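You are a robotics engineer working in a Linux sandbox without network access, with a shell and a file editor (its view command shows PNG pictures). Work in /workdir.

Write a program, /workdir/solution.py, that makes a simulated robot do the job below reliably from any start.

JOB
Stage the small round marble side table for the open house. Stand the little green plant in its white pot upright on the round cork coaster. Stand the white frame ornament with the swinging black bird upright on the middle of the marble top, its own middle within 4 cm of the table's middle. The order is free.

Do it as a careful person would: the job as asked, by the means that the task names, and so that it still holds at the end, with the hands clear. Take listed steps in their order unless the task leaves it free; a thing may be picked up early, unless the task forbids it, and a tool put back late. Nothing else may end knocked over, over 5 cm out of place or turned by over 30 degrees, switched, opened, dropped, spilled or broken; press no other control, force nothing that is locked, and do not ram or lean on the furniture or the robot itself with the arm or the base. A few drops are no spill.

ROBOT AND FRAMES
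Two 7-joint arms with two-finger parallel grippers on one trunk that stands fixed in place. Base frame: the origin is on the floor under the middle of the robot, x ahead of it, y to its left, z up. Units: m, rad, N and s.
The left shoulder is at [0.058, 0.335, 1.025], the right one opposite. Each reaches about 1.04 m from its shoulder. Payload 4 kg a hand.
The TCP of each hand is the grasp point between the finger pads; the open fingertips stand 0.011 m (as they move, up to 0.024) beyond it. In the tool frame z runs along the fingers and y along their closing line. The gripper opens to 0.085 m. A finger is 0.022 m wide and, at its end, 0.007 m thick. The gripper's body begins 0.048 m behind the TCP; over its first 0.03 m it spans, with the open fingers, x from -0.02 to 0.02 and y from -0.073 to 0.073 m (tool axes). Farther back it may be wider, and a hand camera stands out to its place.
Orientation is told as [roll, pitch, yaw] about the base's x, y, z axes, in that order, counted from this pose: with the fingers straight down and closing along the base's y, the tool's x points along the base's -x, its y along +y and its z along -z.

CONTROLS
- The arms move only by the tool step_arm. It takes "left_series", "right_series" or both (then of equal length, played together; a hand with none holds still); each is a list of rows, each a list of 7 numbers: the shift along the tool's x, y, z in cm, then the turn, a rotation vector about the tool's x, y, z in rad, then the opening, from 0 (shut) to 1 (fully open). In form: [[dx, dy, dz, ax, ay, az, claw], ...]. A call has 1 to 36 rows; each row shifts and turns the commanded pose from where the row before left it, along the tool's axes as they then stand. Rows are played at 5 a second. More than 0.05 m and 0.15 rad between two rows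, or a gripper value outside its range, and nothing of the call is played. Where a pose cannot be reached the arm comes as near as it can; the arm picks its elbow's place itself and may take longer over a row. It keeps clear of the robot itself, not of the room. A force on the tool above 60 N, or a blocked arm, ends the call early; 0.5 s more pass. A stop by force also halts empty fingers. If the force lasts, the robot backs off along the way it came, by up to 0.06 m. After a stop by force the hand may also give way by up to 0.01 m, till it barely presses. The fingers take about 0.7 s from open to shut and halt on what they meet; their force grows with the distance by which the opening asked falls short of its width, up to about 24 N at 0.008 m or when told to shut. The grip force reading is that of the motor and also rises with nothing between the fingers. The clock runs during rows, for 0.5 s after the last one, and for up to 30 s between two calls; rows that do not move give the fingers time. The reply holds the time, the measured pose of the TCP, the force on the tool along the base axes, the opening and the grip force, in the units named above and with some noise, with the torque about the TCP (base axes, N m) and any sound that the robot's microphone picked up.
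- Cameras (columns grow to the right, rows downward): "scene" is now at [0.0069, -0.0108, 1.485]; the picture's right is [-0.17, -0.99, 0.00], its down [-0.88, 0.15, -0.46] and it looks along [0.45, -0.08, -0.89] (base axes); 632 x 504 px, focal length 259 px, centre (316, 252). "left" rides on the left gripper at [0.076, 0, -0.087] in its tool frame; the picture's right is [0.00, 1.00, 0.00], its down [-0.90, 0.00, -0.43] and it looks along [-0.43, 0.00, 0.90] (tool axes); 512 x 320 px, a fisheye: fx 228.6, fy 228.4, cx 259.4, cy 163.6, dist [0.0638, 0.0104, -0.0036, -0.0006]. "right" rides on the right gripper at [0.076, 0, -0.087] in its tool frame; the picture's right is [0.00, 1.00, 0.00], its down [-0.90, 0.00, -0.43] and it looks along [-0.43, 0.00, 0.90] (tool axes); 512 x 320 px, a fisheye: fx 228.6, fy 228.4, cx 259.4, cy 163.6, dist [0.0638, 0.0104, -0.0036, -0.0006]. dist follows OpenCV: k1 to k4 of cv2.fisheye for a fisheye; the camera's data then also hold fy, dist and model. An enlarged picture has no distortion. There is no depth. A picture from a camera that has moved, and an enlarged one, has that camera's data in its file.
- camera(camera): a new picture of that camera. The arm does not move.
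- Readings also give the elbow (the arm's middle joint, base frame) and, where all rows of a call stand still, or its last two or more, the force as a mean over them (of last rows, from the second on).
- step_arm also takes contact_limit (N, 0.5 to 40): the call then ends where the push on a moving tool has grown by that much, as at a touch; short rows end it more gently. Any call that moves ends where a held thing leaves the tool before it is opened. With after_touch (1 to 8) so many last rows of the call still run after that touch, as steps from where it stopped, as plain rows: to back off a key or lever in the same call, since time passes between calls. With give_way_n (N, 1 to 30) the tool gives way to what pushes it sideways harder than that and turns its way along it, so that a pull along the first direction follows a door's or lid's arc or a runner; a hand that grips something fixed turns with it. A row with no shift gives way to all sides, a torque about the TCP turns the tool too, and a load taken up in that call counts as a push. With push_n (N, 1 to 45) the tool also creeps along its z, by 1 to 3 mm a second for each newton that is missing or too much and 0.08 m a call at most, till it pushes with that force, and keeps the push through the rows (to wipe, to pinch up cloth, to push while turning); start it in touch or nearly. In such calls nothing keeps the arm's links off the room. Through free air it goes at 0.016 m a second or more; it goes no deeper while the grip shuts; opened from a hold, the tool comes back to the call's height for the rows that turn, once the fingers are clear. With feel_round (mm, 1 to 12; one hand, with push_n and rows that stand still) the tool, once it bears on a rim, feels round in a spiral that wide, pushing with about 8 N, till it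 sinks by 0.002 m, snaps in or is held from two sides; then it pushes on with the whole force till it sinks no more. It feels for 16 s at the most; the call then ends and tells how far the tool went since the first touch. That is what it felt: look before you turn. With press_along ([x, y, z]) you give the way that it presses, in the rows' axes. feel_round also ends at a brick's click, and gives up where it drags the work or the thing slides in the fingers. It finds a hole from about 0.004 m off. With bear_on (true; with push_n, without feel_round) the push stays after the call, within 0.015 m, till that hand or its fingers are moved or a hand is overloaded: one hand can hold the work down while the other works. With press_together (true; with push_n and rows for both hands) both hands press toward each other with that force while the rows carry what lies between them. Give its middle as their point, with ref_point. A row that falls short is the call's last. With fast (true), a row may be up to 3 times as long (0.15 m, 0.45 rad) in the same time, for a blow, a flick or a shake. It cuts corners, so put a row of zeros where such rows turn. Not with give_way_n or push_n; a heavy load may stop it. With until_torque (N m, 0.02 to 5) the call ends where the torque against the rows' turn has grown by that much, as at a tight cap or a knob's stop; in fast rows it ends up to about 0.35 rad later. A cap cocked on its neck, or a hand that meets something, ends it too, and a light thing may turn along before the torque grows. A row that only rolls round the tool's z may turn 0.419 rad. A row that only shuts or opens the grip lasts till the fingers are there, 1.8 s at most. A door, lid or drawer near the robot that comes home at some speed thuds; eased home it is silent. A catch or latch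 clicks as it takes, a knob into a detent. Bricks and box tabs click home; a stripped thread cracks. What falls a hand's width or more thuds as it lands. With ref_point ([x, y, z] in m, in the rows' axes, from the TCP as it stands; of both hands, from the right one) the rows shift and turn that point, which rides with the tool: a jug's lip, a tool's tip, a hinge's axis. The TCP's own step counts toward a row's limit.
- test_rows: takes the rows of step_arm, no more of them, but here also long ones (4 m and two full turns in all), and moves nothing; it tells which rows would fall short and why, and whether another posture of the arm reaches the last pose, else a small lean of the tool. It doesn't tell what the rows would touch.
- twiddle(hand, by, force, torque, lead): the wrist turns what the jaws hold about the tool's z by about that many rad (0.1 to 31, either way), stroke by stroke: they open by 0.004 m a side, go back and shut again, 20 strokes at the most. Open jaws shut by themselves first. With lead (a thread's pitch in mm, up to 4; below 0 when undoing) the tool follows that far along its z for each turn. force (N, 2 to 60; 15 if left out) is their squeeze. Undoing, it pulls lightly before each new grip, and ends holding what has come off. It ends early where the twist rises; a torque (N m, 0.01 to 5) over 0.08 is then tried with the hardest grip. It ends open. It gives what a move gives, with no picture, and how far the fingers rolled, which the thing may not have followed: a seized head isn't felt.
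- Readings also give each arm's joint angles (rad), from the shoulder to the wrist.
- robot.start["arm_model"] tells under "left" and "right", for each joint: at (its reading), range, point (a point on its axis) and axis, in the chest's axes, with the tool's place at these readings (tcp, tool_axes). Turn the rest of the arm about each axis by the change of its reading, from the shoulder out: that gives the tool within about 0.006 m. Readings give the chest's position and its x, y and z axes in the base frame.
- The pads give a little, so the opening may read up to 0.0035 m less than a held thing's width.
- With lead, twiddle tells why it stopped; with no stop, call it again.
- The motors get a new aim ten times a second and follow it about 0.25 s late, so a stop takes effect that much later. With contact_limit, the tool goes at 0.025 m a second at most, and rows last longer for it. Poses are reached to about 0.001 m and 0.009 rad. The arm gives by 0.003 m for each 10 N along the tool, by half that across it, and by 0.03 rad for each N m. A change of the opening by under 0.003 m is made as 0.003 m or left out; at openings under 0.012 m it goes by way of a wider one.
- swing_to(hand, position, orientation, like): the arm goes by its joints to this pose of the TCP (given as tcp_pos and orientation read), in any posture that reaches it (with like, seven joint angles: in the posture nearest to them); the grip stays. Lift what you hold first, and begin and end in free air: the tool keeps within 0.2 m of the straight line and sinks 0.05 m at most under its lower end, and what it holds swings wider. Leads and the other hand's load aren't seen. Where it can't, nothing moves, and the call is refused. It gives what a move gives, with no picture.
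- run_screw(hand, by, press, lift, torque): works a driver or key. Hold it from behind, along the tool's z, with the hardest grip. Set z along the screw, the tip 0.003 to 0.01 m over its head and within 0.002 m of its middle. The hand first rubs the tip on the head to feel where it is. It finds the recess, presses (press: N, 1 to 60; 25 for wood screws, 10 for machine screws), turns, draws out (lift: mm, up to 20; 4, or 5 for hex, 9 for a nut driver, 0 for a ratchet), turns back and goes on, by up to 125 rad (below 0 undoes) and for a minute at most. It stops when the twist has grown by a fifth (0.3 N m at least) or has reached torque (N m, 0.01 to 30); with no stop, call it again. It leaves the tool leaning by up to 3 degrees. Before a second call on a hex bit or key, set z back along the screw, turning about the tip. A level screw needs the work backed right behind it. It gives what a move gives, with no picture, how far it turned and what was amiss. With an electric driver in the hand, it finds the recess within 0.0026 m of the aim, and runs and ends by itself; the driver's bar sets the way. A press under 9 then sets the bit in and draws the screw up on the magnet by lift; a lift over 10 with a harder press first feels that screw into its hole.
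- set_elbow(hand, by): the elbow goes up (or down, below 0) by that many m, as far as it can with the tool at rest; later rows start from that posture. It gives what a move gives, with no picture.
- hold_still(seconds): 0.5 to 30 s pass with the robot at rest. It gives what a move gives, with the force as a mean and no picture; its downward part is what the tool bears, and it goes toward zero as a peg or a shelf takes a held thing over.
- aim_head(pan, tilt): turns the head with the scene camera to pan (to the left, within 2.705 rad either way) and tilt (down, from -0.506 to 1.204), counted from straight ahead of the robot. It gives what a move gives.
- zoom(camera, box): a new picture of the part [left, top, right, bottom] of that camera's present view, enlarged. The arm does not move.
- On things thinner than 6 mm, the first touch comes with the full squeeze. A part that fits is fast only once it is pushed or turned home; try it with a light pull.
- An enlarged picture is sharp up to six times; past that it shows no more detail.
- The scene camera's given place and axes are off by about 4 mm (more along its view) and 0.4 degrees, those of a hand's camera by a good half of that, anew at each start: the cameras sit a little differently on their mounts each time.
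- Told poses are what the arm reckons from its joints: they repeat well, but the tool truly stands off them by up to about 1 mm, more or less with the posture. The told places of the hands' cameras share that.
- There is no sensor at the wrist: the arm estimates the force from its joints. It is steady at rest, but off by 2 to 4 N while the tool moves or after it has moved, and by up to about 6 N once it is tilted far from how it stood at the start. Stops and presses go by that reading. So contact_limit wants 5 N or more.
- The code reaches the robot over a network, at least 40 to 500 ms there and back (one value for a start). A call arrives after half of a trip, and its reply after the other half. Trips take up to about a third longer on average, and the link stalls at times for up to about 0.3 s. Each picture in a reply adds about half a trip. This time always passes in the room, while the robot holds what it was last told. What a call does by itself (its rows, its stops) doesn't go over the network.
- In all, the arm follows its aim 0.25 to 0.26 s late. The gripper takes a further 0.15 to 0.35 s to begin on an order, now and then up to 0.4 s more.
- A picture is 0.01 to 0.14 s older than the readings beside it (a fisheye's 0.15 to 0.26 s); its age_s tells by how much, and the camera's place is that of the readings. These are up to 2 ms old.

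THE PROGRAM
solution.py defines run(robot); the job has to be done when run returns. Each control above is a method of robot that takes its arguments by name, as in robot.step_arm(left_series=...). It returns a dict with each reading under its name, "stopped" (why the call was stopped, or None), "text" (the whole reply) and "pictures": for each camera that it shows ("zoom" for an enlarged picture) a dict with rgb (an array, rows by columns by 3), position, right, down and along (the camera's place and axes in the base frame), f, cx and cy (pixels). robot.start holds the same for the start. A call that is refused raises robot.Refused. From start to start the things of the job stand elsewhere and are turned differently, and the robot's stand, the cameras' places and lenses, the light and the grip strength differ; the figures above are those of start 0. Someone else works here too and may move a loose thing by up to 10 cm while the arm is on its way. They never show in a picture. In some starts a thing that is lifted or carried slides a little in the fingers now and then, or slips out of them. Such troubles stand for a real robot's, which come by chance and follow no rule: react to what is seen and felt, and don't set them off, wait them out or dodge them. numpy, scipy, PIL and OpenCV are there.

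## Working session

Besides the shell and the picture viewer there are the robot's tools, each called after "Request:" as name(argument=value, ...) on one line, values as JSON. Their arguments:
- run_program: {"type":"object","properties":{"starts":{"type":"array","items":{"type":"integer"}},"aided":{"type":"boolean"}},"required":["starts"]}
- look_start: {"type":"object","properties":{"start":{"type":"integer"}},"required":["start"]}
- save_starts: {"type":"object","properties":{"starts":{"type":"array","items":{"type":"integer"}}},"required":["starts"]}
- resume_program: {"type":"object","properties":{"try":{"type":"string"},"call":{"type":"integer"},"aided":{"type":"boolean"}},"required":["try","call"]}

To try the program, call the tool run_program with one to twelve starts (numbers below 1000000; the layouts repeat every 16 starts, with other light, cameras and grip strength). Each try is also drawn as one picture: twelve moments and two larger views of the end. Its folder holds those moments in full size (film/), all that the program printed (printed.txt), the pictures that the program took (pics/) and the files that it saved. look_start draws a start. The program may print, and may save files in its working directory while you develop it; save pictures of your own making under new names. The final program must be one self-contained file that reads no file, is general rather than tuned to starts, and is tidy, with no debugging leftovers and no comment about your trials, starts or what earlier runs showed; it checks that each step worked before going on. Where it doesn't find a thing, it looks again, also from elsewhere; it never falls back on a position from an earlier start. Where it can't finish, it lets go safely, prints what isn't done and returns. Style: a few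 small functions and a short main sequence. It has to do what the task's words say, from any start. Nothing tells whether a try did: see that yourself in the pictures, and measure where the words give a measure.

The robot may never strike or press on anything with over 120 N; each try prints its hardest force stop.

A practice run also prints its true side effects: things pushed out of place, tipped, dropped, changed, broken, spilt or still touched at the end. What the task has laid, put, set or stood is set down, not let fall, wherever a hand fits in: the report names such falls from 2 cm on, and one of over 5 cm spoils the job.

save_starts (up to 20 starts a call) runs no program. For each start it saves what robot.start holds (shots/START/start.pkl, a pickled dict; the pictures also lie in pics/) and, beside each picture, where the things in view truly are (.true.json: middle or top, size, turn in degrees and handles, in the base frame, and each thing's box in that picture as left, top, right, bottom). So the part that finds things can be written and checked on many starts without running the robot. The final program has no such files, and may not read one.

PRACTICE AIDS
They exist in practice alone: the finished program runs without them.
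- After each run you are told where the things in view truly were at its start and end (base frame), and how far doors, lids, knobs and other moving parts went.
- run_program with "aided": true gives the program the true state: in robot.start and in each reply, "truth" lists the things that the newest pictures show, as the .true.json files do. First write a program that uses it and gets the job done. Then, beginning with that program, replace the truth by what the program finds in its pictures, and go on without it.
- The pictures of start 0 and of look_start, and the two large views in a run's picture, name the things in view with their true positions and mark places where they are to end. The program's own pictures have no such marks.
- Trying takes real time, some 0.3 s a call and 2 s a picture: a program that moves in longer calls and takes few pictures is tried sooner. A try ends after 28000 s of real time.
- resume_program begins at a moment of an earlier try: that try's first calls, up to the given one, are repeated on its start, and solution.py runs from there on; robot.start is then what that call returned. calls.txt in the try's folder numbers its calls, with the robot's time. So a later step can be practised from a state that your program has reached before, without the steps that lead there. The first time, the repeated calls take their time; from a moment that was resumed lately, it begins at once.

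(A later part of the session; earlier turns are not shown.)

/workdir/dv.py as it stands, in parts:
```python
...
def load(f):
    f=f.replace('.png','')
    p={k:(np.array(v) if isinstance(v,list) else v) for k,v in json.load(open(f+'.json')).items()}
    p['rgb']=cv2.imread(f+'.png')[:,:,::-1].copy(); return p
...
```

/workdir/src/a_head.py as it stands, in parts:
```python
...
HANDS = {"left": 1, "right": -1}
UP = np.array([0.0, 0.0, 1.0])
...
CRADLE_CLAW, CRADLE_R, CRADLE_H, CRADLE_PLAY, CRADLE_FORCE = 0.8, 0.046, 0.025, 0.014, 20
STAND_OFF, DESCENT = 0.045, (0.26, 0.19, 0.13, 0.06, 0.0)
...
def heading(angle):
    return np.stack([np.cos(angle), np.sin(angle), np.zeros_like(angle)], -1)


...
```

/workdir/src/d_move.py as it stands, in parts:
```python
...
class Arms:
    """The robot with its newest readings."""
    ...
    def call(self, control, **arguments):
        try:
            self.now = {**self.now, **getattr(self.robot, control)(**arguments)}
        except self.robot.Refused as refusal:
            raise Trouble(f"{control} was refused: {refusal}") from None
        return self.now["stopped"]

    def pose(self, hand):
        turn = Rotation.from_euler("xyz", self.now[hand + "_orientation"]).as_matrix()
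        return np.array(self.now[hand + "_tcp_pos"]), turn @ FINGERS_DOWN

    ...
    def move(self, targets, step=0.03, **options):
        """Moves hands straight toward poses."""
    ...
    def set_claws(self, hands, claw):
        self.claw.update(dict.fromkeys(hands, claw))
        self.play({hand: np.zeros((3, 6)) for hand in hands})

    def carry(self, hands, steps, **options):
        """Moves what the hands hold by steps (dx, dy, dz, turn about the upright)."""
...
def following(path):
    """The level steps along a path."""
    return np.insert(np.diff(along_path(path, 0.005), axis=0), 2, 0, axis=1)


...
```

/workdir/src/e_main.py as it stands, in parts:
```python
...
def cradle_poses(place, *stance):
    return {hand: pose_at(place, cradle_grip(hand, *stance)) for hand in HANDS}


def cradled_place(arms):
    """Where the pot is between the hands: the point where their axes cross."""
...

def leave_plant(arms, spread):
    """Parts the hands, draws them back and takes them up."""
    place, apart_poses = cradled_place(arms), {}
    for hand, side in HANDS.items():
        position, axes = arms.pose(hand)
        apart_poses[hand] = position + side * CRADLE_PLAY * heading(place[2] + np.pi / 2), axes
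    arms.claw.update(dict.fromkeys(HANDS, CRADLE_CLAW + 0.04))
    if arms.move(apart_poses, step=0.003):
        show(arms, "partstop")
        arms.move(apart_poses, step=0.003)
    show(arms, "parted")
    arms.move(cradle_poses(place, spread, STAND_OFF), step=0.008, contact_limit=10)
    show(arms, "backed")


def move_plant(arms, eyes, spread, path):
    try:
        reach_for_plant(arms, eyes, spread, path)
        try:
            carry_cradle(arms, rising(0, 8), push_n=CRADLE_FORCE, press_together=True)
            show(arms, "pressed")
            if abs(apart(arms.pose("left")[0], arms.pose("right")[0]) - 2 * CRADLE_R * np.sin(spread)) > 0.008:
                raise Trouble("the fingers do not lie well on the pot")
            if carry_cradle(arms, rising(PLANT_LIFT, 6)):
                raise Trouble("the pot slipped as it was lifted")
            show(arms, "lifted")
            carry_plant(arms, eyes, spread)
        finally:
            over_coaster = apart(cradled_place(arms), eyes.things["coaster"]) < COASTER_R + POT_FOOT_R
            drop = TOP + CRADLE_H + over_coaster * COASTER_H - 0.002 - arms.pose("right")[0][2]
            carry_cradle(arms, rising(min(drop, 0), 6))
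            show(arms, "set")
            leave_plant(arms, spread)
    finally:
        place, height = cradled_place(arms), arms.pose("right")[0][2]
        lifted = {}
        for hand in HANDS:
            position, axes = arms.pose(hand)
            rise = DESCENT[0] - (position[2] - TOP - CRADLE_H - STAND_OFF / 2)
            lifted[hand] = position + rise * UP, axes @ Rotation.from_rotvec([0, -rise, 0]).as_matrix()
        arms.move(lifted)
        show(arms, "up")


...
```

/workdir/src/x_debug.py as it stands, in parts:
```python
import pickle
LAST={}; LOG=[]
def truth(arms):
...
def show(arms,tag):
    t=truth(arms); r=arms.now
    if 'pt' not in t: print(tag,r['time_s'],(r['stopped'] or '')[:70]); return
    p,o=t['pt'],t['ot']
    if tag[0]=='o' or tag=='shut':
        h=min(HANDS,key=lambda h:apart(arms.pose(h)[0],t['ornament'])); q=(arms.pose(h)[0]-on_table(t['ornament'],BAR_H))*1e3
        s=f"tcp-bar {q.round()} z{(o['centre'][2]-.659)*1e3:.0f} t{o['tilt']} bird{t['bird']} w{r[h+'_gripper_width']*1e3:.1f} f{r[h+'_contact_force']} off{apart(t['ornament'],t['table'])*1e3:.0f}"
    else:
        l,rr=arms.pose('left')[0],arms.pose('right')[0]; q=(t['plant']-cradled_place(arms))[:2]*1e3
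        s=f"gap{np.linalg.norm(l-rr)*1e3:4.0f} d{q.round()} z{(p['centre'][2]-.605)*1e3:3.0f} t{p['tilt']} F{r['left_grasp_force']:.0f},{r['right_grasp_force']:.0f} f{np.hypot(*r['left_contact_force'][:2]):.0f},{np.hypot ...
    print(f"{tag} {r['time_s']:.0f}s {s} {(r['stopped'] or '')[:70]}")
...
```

Request:
run_program(starts=[1,4,11], aided=true)

```text
start 1: the program ran to its end; ended at 115 s after 101 calls; force stops 0; side effects: none; picture: runs/021_start1/film.png
truly, at the start (base frame, m): potted succulent middle [0.481, 0.133, 0.605], turned -45.0 degrees; coaster top [0.43, -0.048, 0.536], turned -45.0 degrees; swing ornament middle [0.629, -0.092, 0.659], turned -69.0 degrees; marble side table top [0.564, 0.013, 0.53], turned -45.0 degrees; bird swing middle [0.629, -0.093, 0.634], turned to -1.9 degrees (shut -70.0, open 70.0); marble side table middle [0.564, 0.013, 0.265], turned -45.0 degrees
truly, at the end (base frame, m): potted succulent middle [0.427, -0.047, 0.611], turned -44.0 degrees; swing ornament middle [0.564, 0.013, 0.659], turned -69.0 degrees; marble side table top [0.564, 0.013, 0.53], turned -45.0 degrees; bird swing middle [0.565, 0.013, 0.634], turned to -1.4 degrees (shut -70.0, open 70.0); coaster middle [0.43, -0.048, 0.533], turned -45.0 degrees
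truly, parts that move: bird swing turns from -70 (shut) to 70 (open) degrees: -1.9 at the start, -1.9 to -1.2 on the way, -1.4 at the end
plan 78.0 [[0.479, 0.129, 0.035], [0.455, 0.04, 0.035], [0.43, -0.048, 0.035]] 0.0114
up 26s gap 188 d[ 33. -58.] z  0 t0 F0,0 f4,3 e[ 75. 119.] 
Starting over: the things have been moved.
plan 78.0 [[0.505, 0.071, 0.035], [0.468, 0.011, 0.035], [0.43, -0.048, 0.035]] 0.0114
pressed 51s gap  90 d[ 0. -0.] z  0 t0 F18,18 f22,18 e[ 82. 120.] 
lifted 53s gap  90 d[1. 0.] z 16 t0 F18,18 f21,17 e[ 83. 120.] 
carry 59s gap  90 d[-0. -1.] z 17 t1 F18,19 f22,17 e[19. 26.] 
carry 62s gap  90 d[-0. -2.] z 17 t2 F19,18 f21,15 e[ 0. -1.] 
set 64s gap  90 d[-0. -2.] z  7 t2 F19,18 f23,16 e[-1. -1.] 
parted 66s gap  95 d[ 2. -3.] z  6 t0 F0,10 f4,2 e[-6. -2.] 
backed 68s gap 195 d[ 4. -5.] z  6 t0 F0,0 f4,4 e[-5. -3.] 
up 71s gap 195 d[ 4. -4.] z  6 t0 F0,0 f3,4 e[-5. -3.] 
shut 92s tcp-bar [ 0. -0.  1.] z0 t0 bird-1.9 w10.0 f[1.9, 1.9, 0.3] off123 
olifted 94s tcp-bar [-0.  0. 13.] z12 t0 bird-1.2 w10.0 f[2.7, 0.4, -6.2] off123 
ocarry 98s tcp-bar [ 0. -0. 13.] z12 t0 bird-1.5 w10.0 f[2.6, 0.8, -4.6] off64 
ocarry 101s tcp-bar [-0.  0. 13.] z12 t0 bird-1.4 w10.0 f[2.8, 0.1, -6.1] off0 
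oset 103s tcp-bar [1. 0. 1.] z0 t0 bird-1.4 w10.0 f[1.0, 1.7, -3.1] off0 stopped in row 8 (right hand): the force on the tool changed by as muc
oleft 107s tcp-bar [-1.  0. 61.] z0 t0 bird-1.4 w59.6 f[0.9, 1.5, -0.9] off0 
The plant stands on the coaster and the ornament on the middle of the table.
END plant 6 ornament 0

start 4: the program ran to its end; ended at 158 s after 135 calls; force stops 0; side effects: succulent tipped; succulent on the floor; succulent was dropped, not set down; picture: runs/021_start4/film.png
truly, at the start (base frame, m): potted succulent middle [0.737, 0.05, 0.605], turned 48.0 degrees; coaster top [0.636, -0.075, 0.536], turned -32.0 degrees; swing ornament middle [0.805, -0.081, 0.659], turned -143.0 degrees; marble side table top [0.681, -0.033, 0.53], turned -45.0 degrees; bird swing middle [0.804, -0.081, 0.634], turned to -1.9 degrees (shut -70.0, open 70.0); coaster middle [0.636, -0.075, 0.533], turned -32.0 degrees
truly, at the end (base frame, m): potted succulent middle [-0.482, -0.364, 0.073], turned -162.0 degrees; coaster top [0.644, -0.081, 0.536], turned -41.0 degrees; swing ornament middle [0.805, -0.081, 0.659], turned -143.0 degrees; marble side table top [0.681, -0.033, 0.53], turned -45.0 degrees
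truly, parts that move: bird swing turns from -70 (shut) to 70 (open) degrees: -1.9 at the start, -1.9 to -1.9 on the way, -1.9 at the end
, -0.14], [0.636, -0.075, -0.244]] 0.0074
pressed 37s gap  82 d[-1. -1.] z  0 t1 F20,21 f18,18 e[114. 126.] 
lifted 39s gap  82 d[-1. -1.] z 18 t1 F21,21 f17,17 e[114. 126.] 
carry 45s gap  82 d[-0. -1.] z 17 t1 F20,22 f18,16 e[37. 64.] 
carry 49s gap  82 d[-2. -2.] z 18 t2 F19,22 f19,17 e[-1. -1.] 
set 51s gap  82 d[-1. -2.] z  7 t2 F19,21 f19,17 e[-0. -1.] 
parted 54s gap  80 d[-2. -8.] z  6 t0 F0,20 f2,4 e[-10.  -9.] 
backed 57s gap 184 d[ -5. -44.] z 15 t18 F0,20 f1,1 e[-20. -40.] 
up 58s gap 182 d[ 8. 12.] z -5 t89 F0,0 f2,1 e[-7. 17.] stopped in row 3 (right hand): the held thing left the tool; the comma
plan 78.0 [[0.615, -0.038, 0.0], [0.625, -0.057, 0.0], [0.635, -0.076, 0.0]] 0.0109
up 84s gap 151 d[ 5. -2.] z255 t72 F1,2 f2,3 e[-18.  39.] 
Starting over: the left hand did not reach its place (stopped in row 8 (right hand): the force on the tool changed by as much as was asked; the commanded pose now lies on the row's line, as far along as the tool got).
plan 78.0 [[0.595, -0.062, 0.0], [0.617, -0.07, 0.0], [0.638, -0.078, 0.0]] 0.0109
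up 109s gap 150 d[ 16. -10.] z234 t82 F1,2 f3,1 e[-33.  11.] 
Starting over: the left hand did not reach its place (stopped in row 8 (right hand): the force on the tool changed by as much as was asked; the commanded pose now lies on the row's line, as far along as the tool got).
plan 84.0 [[-0.409, -0.343, 0.0], [0.118, -0.212, 0.0], [0.644, -0.081, -0.035]] 0.0136
up 118s gap 402 d[-817. -239.] z-532 t80 F0,0 f0,3 e[-1129.  -280.] 
Starting over: the left hand did not reach its place (out of reach).
plan 84.0 [[-0.485, -0.361, 0.0], [0.079, -0.221, 0.0], [0.644, -0.081, -0.035]] 0.0103
up 127s gap 412 d[-813. -239.] z-532 t80 F0,0 f2,2 e[-1129.  -280.] 
Starting over: the left hand did not reach its place (out of reach).
plan 84.0 [[-0.485, -0.361, 0.0], [0.079, -0.221, 0.0], [0.644, -0.081, -0.035]] 0.0103
up 138s gap 416 d[-814. -240.] z-532 t80 F0,0 f1,3 e[-1129.  -280.] 
Starting over: the left hand did not reach its place (out of reach).
plan 84.0 [[-0.485, -0.361, 0.0], [0.079, -0.221, 0.0], [0.644, -0.081, -0.035]] 0.0103
up 148s gap 415 d[-814. -241.] z-532 t80 F0,0 f1,3 e[-1129.  -280.] 
Starting over: the left hand did not reach its place (out of reach).
plan 84.0 [[-0.485, -0.361, 0.0], [0.079, -0.221, 0.0], [0.644, -0.081, -0.035]] 0.0103
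up 158s gap 417 d[-814. -240.] z-532 t80 F0,0 f2,2 e[-1129.  -280.] 
Starting over: the left hand did not reach its place (out of reach).
END plant 1163 ornament 133

start 11: the program ran to its end; ended at 152 s after 84 calls; force stops 0; side effects: none; picture: runs/021_start11/film.png
truly, at the start (base frame, m): potted succulent middle [0.562, 0.202, 0.605], turned 73.0 degrees; coaster top [0.479, 0.045, 0.536], turned -45.0 degrees; swing ornament middle [0.653, 0.02, 0.659], turned -138.0 degrees; marble side table top [0.613, 0.105, 0.53], turned -45.0 degrees; bird swing middle [0.652, 0.02, 0.634], turned to -1.9 degrees (shut -70.0, open 70.0); coaster middle [0.479, 0.045, 0.533], turned -45.0 degrees; marble side table middle [0.613, 0.105, 0.265], turned -45.0 degrees
truly, at the end (base frame, m): potted succulent middle [0.471, 0.042, 0.611], turned 76.0 degrees; swing ornament middle [0.613, 0.105, 0.659], turned -106.0 degrees; marble side table top [0.613, 0.105, 0.53], turned -45.0 degrees; bird swing middle [0.612, 0.105, 0.634], turned to -1.7 degrees (shut -70.0, open 70.0); coaster middle [0.479, 0.045, 0.533], turned -45.0 degrees
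truly, parts that move: bird swing turns from -70 (shut) to 70 (open) degrees: -1.9 at the start, -2 to -1.7 on the way, -1.7 at the end
plan 66.0 [[0.567, 0.203, 0.14], [0.523, 0.124, 0.087], [0.479, 0.045, 0.035]] 0.0087
pressed 58s gap  84 d[ 1. -0.] z  0 t0 F20,18 f20,20 e[ 96. 160.] 
lifted 61s gap  84 d[ 1. -0.] z 17 t0 F20,18 f20,19 e[ 96. 160.] 
carry 68s gap  84 d[ 0. -1.] z 16 t1 F20,18 f21,20 e[30. 66.] 
carry 74s gap  85 d[ 1. -1.] z 16 t2 F20,18 f21,21 e[-0.  0.] 
set 78s gap  84 d[ 1. -1.] z  6 t1 F20,17 f21,23 e[1. 0.] 
parted 79s gap  88 d[ 4. -1.] z  6 t0 F0,3 f2,4 e[-3. -3.] 
backed 82s gap 184 d[12. -3.] z  6 t0 F0,0 f1,4 e[-3. -2.] 
up 86s gap 184 d[11. -3.] z  6 t0 F0,0 f1,4 e[-3. -2.] 
shut 120s tcp-bar [ 0. -1.  1.] z0 t0 bird-1.9 w10.1 f[1.0, 0.2, 0.4] off94 
olifted 122s tcp-bar [-1.  0. 13.] z12 t0 bird-1.7 w10.1 f[0.4, -0.6, -4.4] off95 
ocarry 127s tcp-bar [-1.  0. 15.] z13 t0 bird-1.9 w10.1 f[1.0, 0.7, -5.3] off48 
ocarry 130s tcp-bar [-1. -0. 13.] z12 t0 bird-2.0 w10.1 f[0.9, -1.0, -3.2] off1 
oset 132s tcp-bar [-0. -0.  1.] z0 t0 bird-1.7 w10.1 f[3.4, -0.8, 1.7] off0 
oleft 137s tcp-bar [-0.  0. 59.] z0 t0 bird-1.7 w59.9 f[3.2, 0.5, 1.4] off0 
The plant stands on the coaster and the ornament on the middle of the table.
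END plant 4 ornament 0
```

```bash
cd /workdir/src; python3 - <<'E'
e=open('e_main.py').read()
old=e[e.index('def leave_plant'):e.index('def move_plant')]
e=e.replace(old,'''def leave_plant(arms, spread):
    """Takes the press off, frees the pot from the sprung fingers, and only then draws the hands back."""
    place = cradled_place(arms)
    across = 0.01 * heading(place[2] + np.pi / 2)
    arms.move({hand: (arms.pose(hand)[0] + side * across, arms.pose(hand)[1]) for hand, side in HANDS.items()}, 0.003)
    show(arms, "eased")
    arms.set_claws(HANDS, 1.0)
    show(arms, "opened")
    for _ in range(2):
        arms.move({hand: (position + (arms.pose(hand)[0][2] - position[2]) * UP, axes)
                   for hand, (position, axes) in cradle_poses(place, spread).items()}, 0.003)
        show(arms, "parted")
    arms.set_claws(HANDS, CRADLE_CLAW)
    show(arms, "closed")
    arms.move(cradle_poses(place, spread, STAND_OFF), 0.008, contact_limit=10)
    show(arms, "backed")


''')
open('e_main.py','w').write(e)
d=open('x_debug.py').read()
d=d.replace("""F{r['left_grasp_force']:.0f},""","""y{p['yaw']:.0f} w{r['left_gripper_width']*1e3:.0f},{r['right_gripper_width']*1e3:.0f} F{r['left_grasp_force']:.0f},""")
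d=d.replace("    p,o=t['pt'],t['ot']\n","    p,o=t['pt'],t['ot']\n    if tag in QUIET and not r['stopped']: return\n").replace("LAST={};","QUIET=('ocarry','olifted','oleft','up','shut','lifted'); LAST={};")
open('x_debug.py','w').write(d)
E
cat a_head.py c_plan.py d_move.py b_aided.py e_main.py x_debug.py > ../solution.py
```

```text
(no output)
```

Request:
run_program(starts=[4,3,15], aided=true)

```text
start 4: the program ran to its end; ended at 125 s after 102 calls; force stops 0; side effects: none; picture: runs/022_start4/film.png
truly, at the start (base frame, m): potted succulent middle [0.737, 0.05, 0.605], turned 48.0 degrees; coaster top [0.636, -0.075, 0.536], turned -32.0 degrees; swing ornament middle [0.805, -0.081, 0.659], turned -143.0 degrees; marble side table top [0.681, -0.033, 0.53], turned -45.0 degrees; bird swing middle [0.804, -0.081, 0.634], turned to -1.9 degrees (shut -70.0, open 70.0); coaster middle [0.636, -0.075, 0.533], turned -32.0 degrees
truly, at the end (base frame, m): potted succulent middle [0.631, -0.079, 0.611], turned 49.0 degrees; swing ornament middle [0.705, -0.015, 0.659], turned -54.0 degrees; bird swing middle [0.705, -0.015, 0.634], turned to -1.5 degrees (shut -70.0, open 70.0); coaster middle [0.636, -0.076, 0.533], turned -33.0 degrees
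truly, parts that move: bird swing turns from -70 (shut) to 70 (open) degrees: -1.9 at the start, -1.9 to -1.4 on the way, -1.5 at the end
plan 66.0 [[0.742, 0.049, -0.244], [0.711, 0.057, -0.14], [0.636, -0.075, -0.244]] 0.0074
Starting over: the things have been moved.
plan 66.0 [[0.694, 0.05, -0.279], [0.665, -0.013, -0.279], [0.636, -0.075, -0.279]] 0.0092
pressed 53s gap  82 d[-0. -0.] z  0 t0 y50 w72,72 F21,22 f17,19 e[ 66. 128.] 
carry 62s gap  82 d[-1. -1.] z 17 t2 y50 w71,72 F21,21 f20,17 e[ 1. -1.] 
set 64s gap  83 d[-2. -1.] z  7 t2 y50 w71,71 F21,22 f18,18 e[-0. -1.] 
eased 66s gap  85 d[-1. -2.] z  7 t2 y51 w69,70 F16,18 f9,9 e[-2. -1.] 
opened 67s tcp-bar [-186.   43. -218.] z0 t0 bird-1.9 w85.2 f[0.2, -1.7, 0.5] off133 
parted 70s gap 112 d[-7. -4.] z  6 t0 y53 w85,85 F0,0 f1,2 e[-5. -3.] 
parted 70s gap 112 d[-8. -3.] z  6 t0 y53 w85,85 F0,0 f1,3 e[-5. -3.] 
closed 72s gap 112 d[-3. -6.] z  6 t0 y50 w68,68 F0,0 f1,2 e[-1. -5.] 
backed 74s gap 183 d[13. -9.] z  6 t0 y49 w68,68 F0,0 f1,3 e[-0. -4.] 
oset 113s tcp-bar [ 0. -0.  1.] z0 t0 bird-1.5 w10.0 f[-2.5, 1.7, 3.9] off30 
The plant stands on the coaster and the ornament on the middle of the table.
END plant 4 ornament 30

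start 3: the program ran to its end; ended at 188 s after 127 calls; force stops 0; side effects: none; picture: runs/022_start3/film.png
truly, at the start (base frame, m): potted succulent middle [0.718, 0.231, 0.605], turned 155.0 degrees; coaster top [0.659, 0.061, 0.536], turned -45.0 degrees; swing ornament middle [0.878, 0.138, 0.659], turned 36.0 degrees; marble side table top [0.754, 0.172, 0.53], turned -45.0 degrees; bird swing middle [0.879, 0.137, 0.634], turned to -1.9 degrees (shut -70.0, open 70.0); coaster middle [0.659, 0.061, 0.533], turned -45.0 degrees; marble side table middle [0.754, 0.172, 0.265], turned -45.0 degrees
truly, at the end (base frame, m): potted succulent middle [0.661, 0.048, 0.611], turned 167.0 degrees; swing ornament middle [0.753, 0.172, 0.659], turned 0.0 degrees; marble side table top [0.754, 0.172, 0.53], turned -45.0 degrees; bird swing middle [0.754, 0.172, 0.634], turned to -1.5 degrees (shut -70.0, open 70.0); coaster middle [0.659, 0.061, 0.533], turned -45.0 degrees
truly, parts that move: bird swing turns from -70 (shut) to 70 (open) degrees: -1.9 at the start, -1.9 to -1.3 on the way, -1.5 at the end
plan 66.0 [[0.718, 0.236, -0.175], [0.694, 0.202, -0.14], [0.659, 0.061, -0.175]] 0.0025
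pressed 53s gap  88 d[ 9. -3.] z  0 t0 y154 w72,72 F7,9 f17,18 e[ 78. 175.] 
carry 58s gap  92 d[ 0. -6.] z  6 t11 y156 w69,68 F0,1 f1,1 e[ 63. 157.] stopped in row 4 (left hand): the held thing left the tool; the comman
set 60s gap  92 d[ 7. -2.] z  0 t0 y158 w69,69 F0,1 f1,2 e[ 70. 161.] 
eased 62s gap 110 d[ 8. -2.] z  0 t0 y158 w68,68 F0,0 f0,2 e[ 70. 161.] 
opened 64s tcp-bar [-181.   33. -228.] z0 t0 bird-1.9 w85.1 f[-1.7, 1.6, 1.1] off129 
parted 65s gap 111 d[ 8. -2.] z  0 t0 y158 w85,85 F0,0 f1,2 e[ 70. 161.] 
parted 66s gap 112 d[ 7. -2.] z  0 t0 y158 w85,85 F0,0 f0,2 e[ 70. 161.] 
closed 68s gap 113 d[ 7. -2.] z  0 t0 y158 w68,68 F0,0 f1,1 e[ 70. 161.] 
backed 70s gap 184 d[23. -5.] z  0 t0 y158 w68,68 F0,0 f1,2 e[ 70. 161.] 
Starting over: the carry was stopped: stopped in row 4 (left hand): the held thing left the tool; the commanded pose is now the measured one.
plan 66.0 [[0.729, 0.222, -0.175], [0.724, 0.202, -0.14], [0.659, 0.061, -0.175]] 0.0051
pressed 103s gap  81 d[-2. -0.] z  1 t1 y157 w72,72 F22,21 f17,18 e[ 75. 164.] 
carry 112s gap  82 d[-1. -1.] z 17 t2 y166 w72,72 F22,20 f18,16 e[33. 67.] 
carry 116s gap  82 d[-2. -1.] z 18 t2 y166 w72,72 F22,21 f16,17 e[0. 1.] 
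set 119s gap  82 d[-1. -1.] z  7 t2 y166 w72,72 F21,21 f16,17 e[1. 1.] 
eased 121s gap  85 d[-1. -2.] z  7 t2 y167 w69,71 F16,20 f8,8 e[-4. -1.] 
opened 123s tcp-bar [-247.  -42. -216.] z0 t0 bird-1.9 w84.7 f[1.8, -2.8, 1.0] off129 
parted 125s gap 113 d[-7. -9.] z  6 t0 y170 w85,85 F0,0 f2,2 e[-5. -7.] 
parted 126s gap 111 d[-7. -9.] z  6 t0 y170 w85,85 F0,0 f2,2 e[-5. -7.] 
closed 128s gap 112 d[ -1. -10.] z  6 t0 y167 w68,68 F0,1 f3,4 e[ 1. -8.] 
backed 130s gap 183 d[ 15. -10.] z  6 t0 y167 w68,68 F0,0 f1,2 e[ 1. -8.] 
oset 174s tcp-bar [ 0.  0. -0.] z0 t0 bird-1.5 w10.1 f[-2.3, -0.5, 0.5] off1 
The plant stands on the coaster and the ornament on the middle of the table.
END plant 8 ornament 1

start 15: the program ran to its end; ended at 341 s after 291 calls; force stops 0; side effects: none; picture: runs/022_start15/film.png
truly, at the start (base frame, m): potted succulent middle [0.591, 0.044, 0.605], turned -149.0 degrees; coaster top [0.48, -0.107, 0.536], turned 118.0 degrees; swing ornament middle [0.684, -0.065, 0.659], turned 45.0 degrees; marble side table top [0.585, 0.002, 0.53], turned -45.0 degrees; bird swing middle [0.685, -0.066, 0.634], turned to -1.9 degrees (shut -70.0, open 70.0); coaster middle [0.48, -0.107, 0.533], turned 118.0 degrees; marble side table middle [0.585, 0.002, 0.265], turned -45.0 degrees
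truly, at the end (base frame, m): potted succulent middle [0.485, -0.1, 0.611], turned -96.0 degrees; swing ornament middle [0.587, 0.001, 0.659], turned 96.0 degrees; marble side table top [0.585, 0.002, 0.53], turned -45.0 degrees; bird swing middle [0.586, 0.002, 0.634], turned to -1.5 degrees (shut -70.0, open 70.0); coaster middle [0.484, -0.105, 0.533], turned 119.0 degrees; marble side table middle [0.585, 0.002, 0.265], turned -45.0 degrees
truly, parts that move: bird swing turns from -70 (shut) to 70 (open) degrees: -1.9 at the start, -4 to 15.2 on the way, -1.5 at the end
2 f20,20 e[ 7. -6.] 
carry 160s gap  91 d[-1.  5.] z 25 t5 y-118 w70,69 F20,26 f19,20 e[-1. -1.] 
set 162s gap  91 d[-1.  5.] z 14 t5 y-118 w70,69 F20,25 f19,19 e[ 0. -1.] 
eased 164s gap  87 d[-0.  9.] z 13 t14 y-120 w68,78 F0,2 f2,2 e[-5.  3.] stopped in row 4 (left hand): the held thing left the tool; the comman
opened 166s tcp-bar [-208.   -1. -220.] z0 t0 bird-1.9 w84.8 f[-1.6, 0.7, 2.4] off120 
parted 168s gap 118 d[4. 1.] z 10 t7 y-115 w85,85 F0,0 f1,1 e[ 5. -5.] 
parted 168s gap 118 d[3. 1.] z 10 t7 y-115 w85,85 F0,0 f1,1 e[ 4. -5.] 
closed 170s gap 118 d[12.  1.] z  8 t4 y-114 w68,68 F0,0 f1,2 e[13. -5.] 
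backed 173s gap 194 d[14. -6.] z  6 t0 y-112 w68,68 F0,0 f1,1 e[  7. -10.] 
plan 78.0 [[0.489, -0.116, -0.105], [0.486, -0.111, -0.105], [0.482, -0.106, -0.105]] -0.0008
pressed 204s gap  91 d[-1.  4.] z  9 t4 y-114 w71,69 F20,2 f19,22 e[12. -7.] 
carry 208s gap  90 d[-1.  4.] z 26 t4 y-114 w71,69 F19,25 f21,23 e[ 0. -1.] 
set 210s gap  91 d[-2.  4.] z 14 t4 y-114 w71,69 F20,25 f21,22 e[ 0. -1.] 
eased 212s gap  87 d[-1. 10.] z 13 t12 y-116 w71,74 F1,12 f5,5 e[-5.  6.] 
opened 214s tcp-bar [-211.   -2. -219.] z0 t0 bird-1.8 w85.3 f[0.4, 0.8, 2.4] off120 
parted 216s gap 118 d[4. 1.] z  9 t6 y-111 w85,85 F0,0 f1,1 e[ 5. -4.] 
parted 217s gap 118 d[5. 1.] z  9 t5 y-111 w85,85 F0,0 f1,1 e[ 6. -4.] 
closed 219s gap 118 d[15.  1.] z  8 t3 y-110 w68,68 F0,0 f1,1 e[16. -5.] 
backed 221s gap 194 d[20. -3.] z  6 t0 y-106 w68,68 F0,0 f2,2 e[12. -7.] 
plan 78.0 [[0.495, -0.113, -0.349], [0.489, -0.109, -0.314], [0.483, -0.106, -0.279]] 0.0001
pressed 250s gap  89 d[0. 0.] z  6 t0 y-106 w71,71 F20,20 f18,21 e[17. -7.] 
carry 254s gap  88 d[-0. -1.] z 22 t1 y-102 w71,71 F20,21 f18,20 e[ 0. -1.] 
set 256s gap  89 d[-1. -1.] z 11 t1 y-102 w71,71 F19,21 f18,19 e[ 0. -1.] 
eased 258s gap  90 d[ 0. -4.] z 11 t1 y-98 w67,76 F8,2 f4,6 e[-3. -4.] 
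opened 259s tcp-bar [-203.    2. -219.] z0 t0 bird-1.8 w85.3 f[-0.9, -1.3, 2.2] off120 
parted 261s gap 118 d[-5.  4.] z  6 t0 y-96 w85,85 F0,0 f1,2 e[-3.  3.] 
parted 262s gap 118 d[-5.  4.] z  6 t0 y-96 w85,85 F0,0 f2,1 e[-3.  3.] 
closed 264s gap 118 d[-5.  4.] z  6 t0 y-96 w68,68 F0,0 f1,1 e[-3.  3.] 
backed 266s gap 195 d[2. 1.] z  6 t0 y-96 w68,68 F0,0 f2,2 e[-3.  3.] 
oset 300s tcp-bar [-36.   8.  18.] z10 t17 bird15.2 w9.9 f[0.9, -0.1, -1.0] off41 stopped in row 3 (right hand): the force on the tool changed by as muc
oset 338s tcp-bar [-1.  1. -0.] z0 t0 bird-1.5 w9.9 f[-0.5, 0.4, -1.8] off2 
END plant 5 ornament 2
```

```bash
cd /workdir; grep -v -e ^opened -e ^parted runs/022_start15/printed.txt | head -32 | cut -c1-170; tail -22 runs/022_start15/calls.txt | cut -c1-150 | head -0; grep -n "" runs/022_start15/calls.txt | sed -n '228,262p' | cut -c1-140
```

```text
plan 78.0 [[0.587, 0.047, -0.489], [0.555, 0.002, -0.349], [0.48, -0.107, -0.244]] -0.0009
pressed 37s gap 104 d[-2. 10.] z  0 t0 y-134 w72,72 F21,18 f19,21 e[113. 165.] 
set 39s gap 104 d[-2. 10.] z  0 t0 y-134 w72,72 F21,19 f19,22 e[113. 165.] 
eased 40s gap 114 d[-1. 12.] z  0 t0 y-136 w69,60 F16,1 f3,6 e[112. 167.] stopped in row 4 (right hand): the held thing left the tool; the comma
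closed 46s gap 124 d[-8.  8.] z  0 t0 y-141 w69,70 F2,3 f3,3 e[107. 163.] 
backed 49s gap 190 d[-2.  5.] z  0 t0 y-144 w68,68 F0,0 f2,1 e[105. 163.] 
Starting over: the fingers do not lie well on the pot.
plan 72.0 [[0.585, 0.056, -0.559], [0.532, -0.025, -0.349], [0.48, -0.107, -0.14]] -0.0008
Starting over: the things have been moved.
plan 72.0 [[0.635, 0.089, -0.384], [0.557, -0.009, -0.262], [0.48, -0.107, -0.14]] -0.0008
pressed 95s gap  89 d[3. 6.] z  2 t4 y-137 w74,69 F19,1 f11,12 e[162. 204.] 
carry 103s gap  88 d[2. 6.] z 20 t4 y-129 w74,71 F19,4 f13,15 e[ 90. 114.] 
carry 111s gap  89 d[1. 6.] z 20 t4 y-121 w73,66 F17,0 f13,14 e[-1. -1.] 
set 114s gap  90 d[2. 6.] z 10 t4 y-121 w73,65 F17,7 f15,17 e[ 0. -1.] 
eased 116s gap  99 d[4. 6.] z  9 t5 y-121 w68,68 F0,0 f1,1 e[-1. -1.] stopped in row 4 (left hand): the held thing left the tool; the comman
closed 123s gap 115 d[12.  2.] z  8 t4 y-117 w68,68 F0,0 f1,1 e[10. -7.] 
backed 125s gap 190 d[18. -4.] z  6 t0 y-116 w68,68 F0,0 f1,0 e[  4. -11.] 
plan 78.0 [[0.485, -0.117, -0.175], [0.483, -0.111, -0.175], [0.481, -0.106, -0.175]] -0.0008
pressed 156s gap  90 d[-0.  5.] z  9 t5 y-118 w70,69 F20,2 f20,20 e[ 7. -6.] 
carry 160s gap  91 d[-1.  5.] z 25 t5 y-118 w70,69 F20,26 f19,20 e[-1. -1.] 
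set 162s gap  91 d[-1.  5.] z 14 t5 y-118 w70,69 F20,25 f19,19 e[ 0. -1.] 
eased 164s gap  87 d[-0.  9.] z 13 t14 y-120 w68,78 F0,2 f2,2 e[-5.  3.] stopped in row 4 (left hand): the held thing left the tool; the comman
closed 170s gap 118 d[12.  1.] z  8 t4 y-114 w68,68 F0,0 f1,2 e[13. -5.] 
backed 173s gap 194 d[14. -6.] z  6 t0 y-112 w68,68 F0,0 f1,1 e[  7. -10.] 
plan 78.0 [[0.489, -0.116, -0.105], [0.486, -0.111, -0.105], [0.482, -0.106, -0.105]] -0.0008
pressed 204s gap  91 d[-1.  4.] z  9 t4 y-114 w71,69 F20,2 f19,22 e[12. -7.] 
carry 208s gap  90 d[-1.  4.] z 26 t4 y-114 w71,69 F19,25 f21,23 e[ 0. -1.] 
set 210s gap  91 d[-2.  4.] z 14 t4 y-114 w71,69 F20,25 f21,22 e[ 0. -1.] 
eased 212s gap  87 d[-1. 10.] z 13 t12 y-116 w71,74 F1,12 f5,5 e[-5.  6.] 
closed 219s gap 118 d[15.  1.] z  8 t3 y-110 w68,68 F0,0 f1,1 e[16. -5.] 
backed 221s gap 194 d[20. -3.] z  6 t0 y-106 w68,68 F0,0 f2,2 e[12. -7.] 
plan 78.0 [[0.495, -0.113, -0.349], [0.489, -0.109, -0.314], [0.483, -0.106, -0.279]] 0.0001
228:228 265.9 s step_arm
229:229 268.4 s step_arm
230:230 270.7 s step_arm
231:231 270.8 s zoom
232:232 270.9 s camera
233:233 271.1 s camera
234:234 272.9 s step_arm
235:235 277.5 s swing_to
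236:236 278.7 s step_arm
237:237 278.8 s zoom
238:238 278.9 s camera
239:239 279.0 s camera
240:240 281.8 s step_arm
241:241 281.9 s zoom
242:242 282.0 s camera
243:243 282.2 s camera
244:244 284.6 s step_arm
245:245 284.7 s zoom
246:246 284.8 s camera
247:247 284.9 s camera
248:248 285.8 s step_arm
249:249 287.8 s step_arm
250:250 289.3 s step_arm
251:251 290.7 s step_arm
252:252 290.8 s zoom
253:253 290.9 s camera
254:254 291.1 s camera
255:255 294.8 s step_arm
256:256 298.6 s step_arm
257:257 299.9 s step_arm
258:258 301.8 s step_arm
259:259 303.4 s step_arm
260:260 304.8 s step_arm
261:261 309.1 s swing_to
262:262 310.4 s step_arm
```

View /workdir/runs/022_start15/film.png

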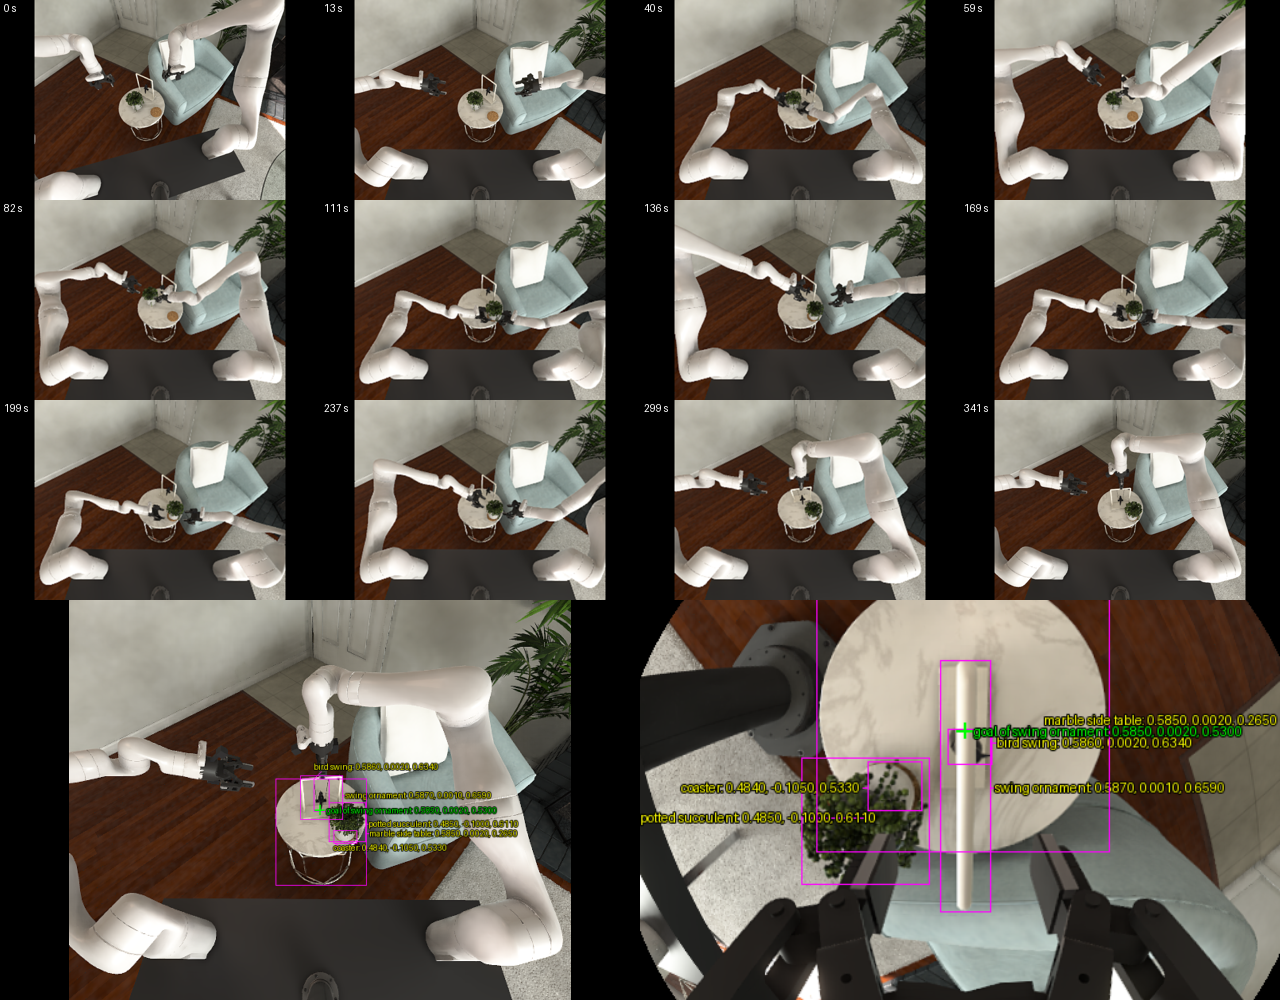

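```bash
cd /workdir/src; cat > e_t.py <<'E'

def run(robot):
    arms=Arms(robot); arms.claw['right']=0.; arms.call('hold_still',seconds=.5); arms.call('camera',camera='scene')
    t=truth(arms); hand='right'; p,a=arms.pose(hand); print(p,a[:,2].round(2),arms.now['right_joint angles'],t['ot'])
    steps=following(np.array([t['ornament'],[*t['table'][:2],t['ornament'][2]+np.radians(51)]]))
    for leg in np.array_split(steps,8):
        s=arms.carry([hand],leg); p,a=arms.pose(hand); t=truth(arms); print(p,a[:,2].round(2),arms.now['right_joint angles'],t['ot']['tilt'],t['ot']['centre'],s,arms.now['right_contact_force'])
E
cat a_head.py c_plan.py d_move.py b_aided.py e_main.py x_debug.py e_t.py > ../solution.py; cd ..; python3 - <<'E'
import pickle,numpy as np
L=pickle.load(open('runs/022_start15/log.pkl','rb'))
for e in L[-11:]:
    p,a=e['poses']['right']; print(e['tag'],e['held'] and e['held'][0],p,a[:,2].round(2),a[:,0].round(2),e['truth']['ot']['centre'],e['truth']['ot']['tilt'],e['truth']['ot']['yaw'])
E
```

```text
look plant [ 0.4623 -0.1451  0.5701] [ 0.41  0.75 -0.52] [0.25 0.45 0.86] [0.684, -0.065, 0.659] 0 45.0
survey None [ 0.5329 -0.2427  0.8599] [ 0.18  0.86 -0.48] [0.11 0.47 0.88] [0.684, -0.065, 0.659] 0 45.0
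look None [ 0.6847 -0.0657  0.8816] [ 0.  0. -1.] [0.71 0.71 0.  ] [0.684, -0.065, 0.659] 0 45.0
look None [ 0.6833 -0.0645  0.8258] [-0.   -0.01 -1.  ] [ 0.71  0.71 -0.  ] [0.684, -0.065, 0.659] 0 45.0
look None [ 0.6845 -0.0661  0.7813] [-0.  0. -1.] [0.71 0.71 0.  ] [0.684, -0.065, 0.659] 0 45.0
look ornament [ 0.6834 -0.0641  0.7934] [-0.   -0.01 -1.  ] [ 0.71  0.71 -0.  ] [0.683, -0.065, 0.671] 0 45.0
survey None [ 0.5339 -0.2416  0.8596] [ 0.18  0.86 -0.48] [0.09 0.47 0.88] [0.658, -0.015, 0.659] 0 96.0
look None [ 0.6579 -0.0152  0.8805] [ 0.  0. -1.] [-0.1   0.99  0.  ] [0.658, -0.015, 0.659] 0 96.0
look None [ 0.6576 -0.0158  0.8251] [ 0.  0. -1.] [-0.1   0.99  0.  ] [0.658, -0.015, 0.659] 0 96.0
look None [ 0.6582 -0.0146  0.7818] [-0. -0. -1.] [-0.1   0.99 -0.  ] [0.658, -0.015, 0.659] 0 96.0
look ornament [ 0.6579 -0.0143  0.7943] [-0. -0. -1.] [-0.1   0.99  0.  ] [0.659, -0.015, 0.672] 0 96.0
```

Request:
resume_program(try="022_start15", call=254, aided=true)

```text
start 15: the program ran to its end; ended at 303 s after 10 calls; force stops 0; side effects: swing ornament is still touched; picture: runs/023_start15/film.png
truly, at the start (base frame, m): potted succulent middle [0.591, 0.044, 0.605], turned -149.0 degrees; coaster top [0.48, -0.107, 0.536], turned 118.0 degrees; swing ornament middle [0.684, -0.065, 0.659], turned 45.0 degrees; marble side table top [0.585, 0.002, 0.53], turned -45.0 degrees; bird swing middle [0.685, -0.066, 0.634], turned to -1.9 degrees (shut -70.0, open 70.0); coaster middle [0.48, -0.107, 0.533], turned 118.0 degrees; marble side table middle [0.585, 0.002, 0.265], turned -45.0 degrees
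truly, at the end (base frame, m): potted succulent middle [0.485, -0.1, 0.611], turned -96.0 degrees; coaster top [0.484, -0.105, 0.536], turned 119.0 degrees; swing ornament middle [0.623, -0.009, 0.67], turned 96.0 degrees; marble side table top [0.585, 0.002, 0.53], turned -45.0 degrees; bird swing middle [0.586, -0.016, 0.641], turned to 16.5 degrees (shut -70.0, open 70.0); coaster middle [0.484, -0.105, 0.533], turned 119.0 degrees; marble side table middle [0.585, 0.002, 0.265], turned -45.0 degrees
truly, parts that move: bird swing turns from -70 (shut) to 70 (open) degrees: -1.9 at the start, -1.9 to 16.6 on the way, 16.5 at the end
[ 0.6842 -0.0644  0.7936] [-0. -0. -1.] [0.258, 1.18, -0.478, 0.749, 0.461, 1.29, 0.192] {'name': 'swing ornament', 'centre': [0.684, -0.066, 0.672], 'size': [0.17, 0.064, 0.257], 'yaw': 45.0, 'tilt': 0, 'foot_top_z': [0.543, 0.8]}
[ 0.6704 -0.0552  0.793 ] [-0. -0. -1.] [0.253, 1.162, -0.527, 0.813, 0.51, 1.265, 0.257] 0 [0.671, -0.056, 0.671] None [-0.6, 1.1, -5.1]
[ 0.6578 -0.0454  0.7937] [ 0. -0. -1.] [0.258, 1.143, -0.546, 0.866, 0.529, 1.241, 0.33] 0 [0.658, -0.047, 0.672] None [-0.2, 1.2, -4.8]
[ 0.6448 -0.0363  0.7957] [ 0.01 -0.   -1.  ] [0.262, 1.119, -0.564, 0.93, 0.55, 1.208, 0.398] 0 [0.645, -0.039, 0.659] None [1.1, 2.3, 3.7]
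[ 0.6322 -0.0284  0.7961] [ 0.01 -0.   -1.  ] [0.265, 1.107, -0.583, 0.972, 0.565, 1.192, 0.473] 2 [0.635, -0.032, 0.659] None [3.3, 1.5, 5.8]
[ 0.6195 -0.0218  0.7969] [ 0.01 -0.   -1.  ] [0.269, 1.094, -0.606, 1.011, 0.585, 1.182, 0.555] 4 [0.629, -0.026, 0.661] None [0.2, -2.2, 8.3]
[ 0.6057 -0.0137  0.7983] [ 0.01 -0.   -1.  ] [0.271, 1.079, -0.625, 1.059, 0.604, 1.162, 0.627] 10 [0.627, -0.021, 0.664] None [-0.2, -4.5, 9.6]
[ 0.5964 -0.0063  0.7989] [ 0.01 -0.   -1.  ] [0.281, 1.073, -0.641, 1.077, 0.618, 1.162, 0.684] 14 [0.625, -0.016, 0.667] None [-0.4, -3.2, 11.9]
[0.5854 0.002  0.7988] [ 0.  0. -1.] [0.288, 1.07, -0.658, 1.1, 0.63, 1.157, 0.742] 18 [0.623, -0.009, 0.67] None [0.0, -4.1, 13.1]
```

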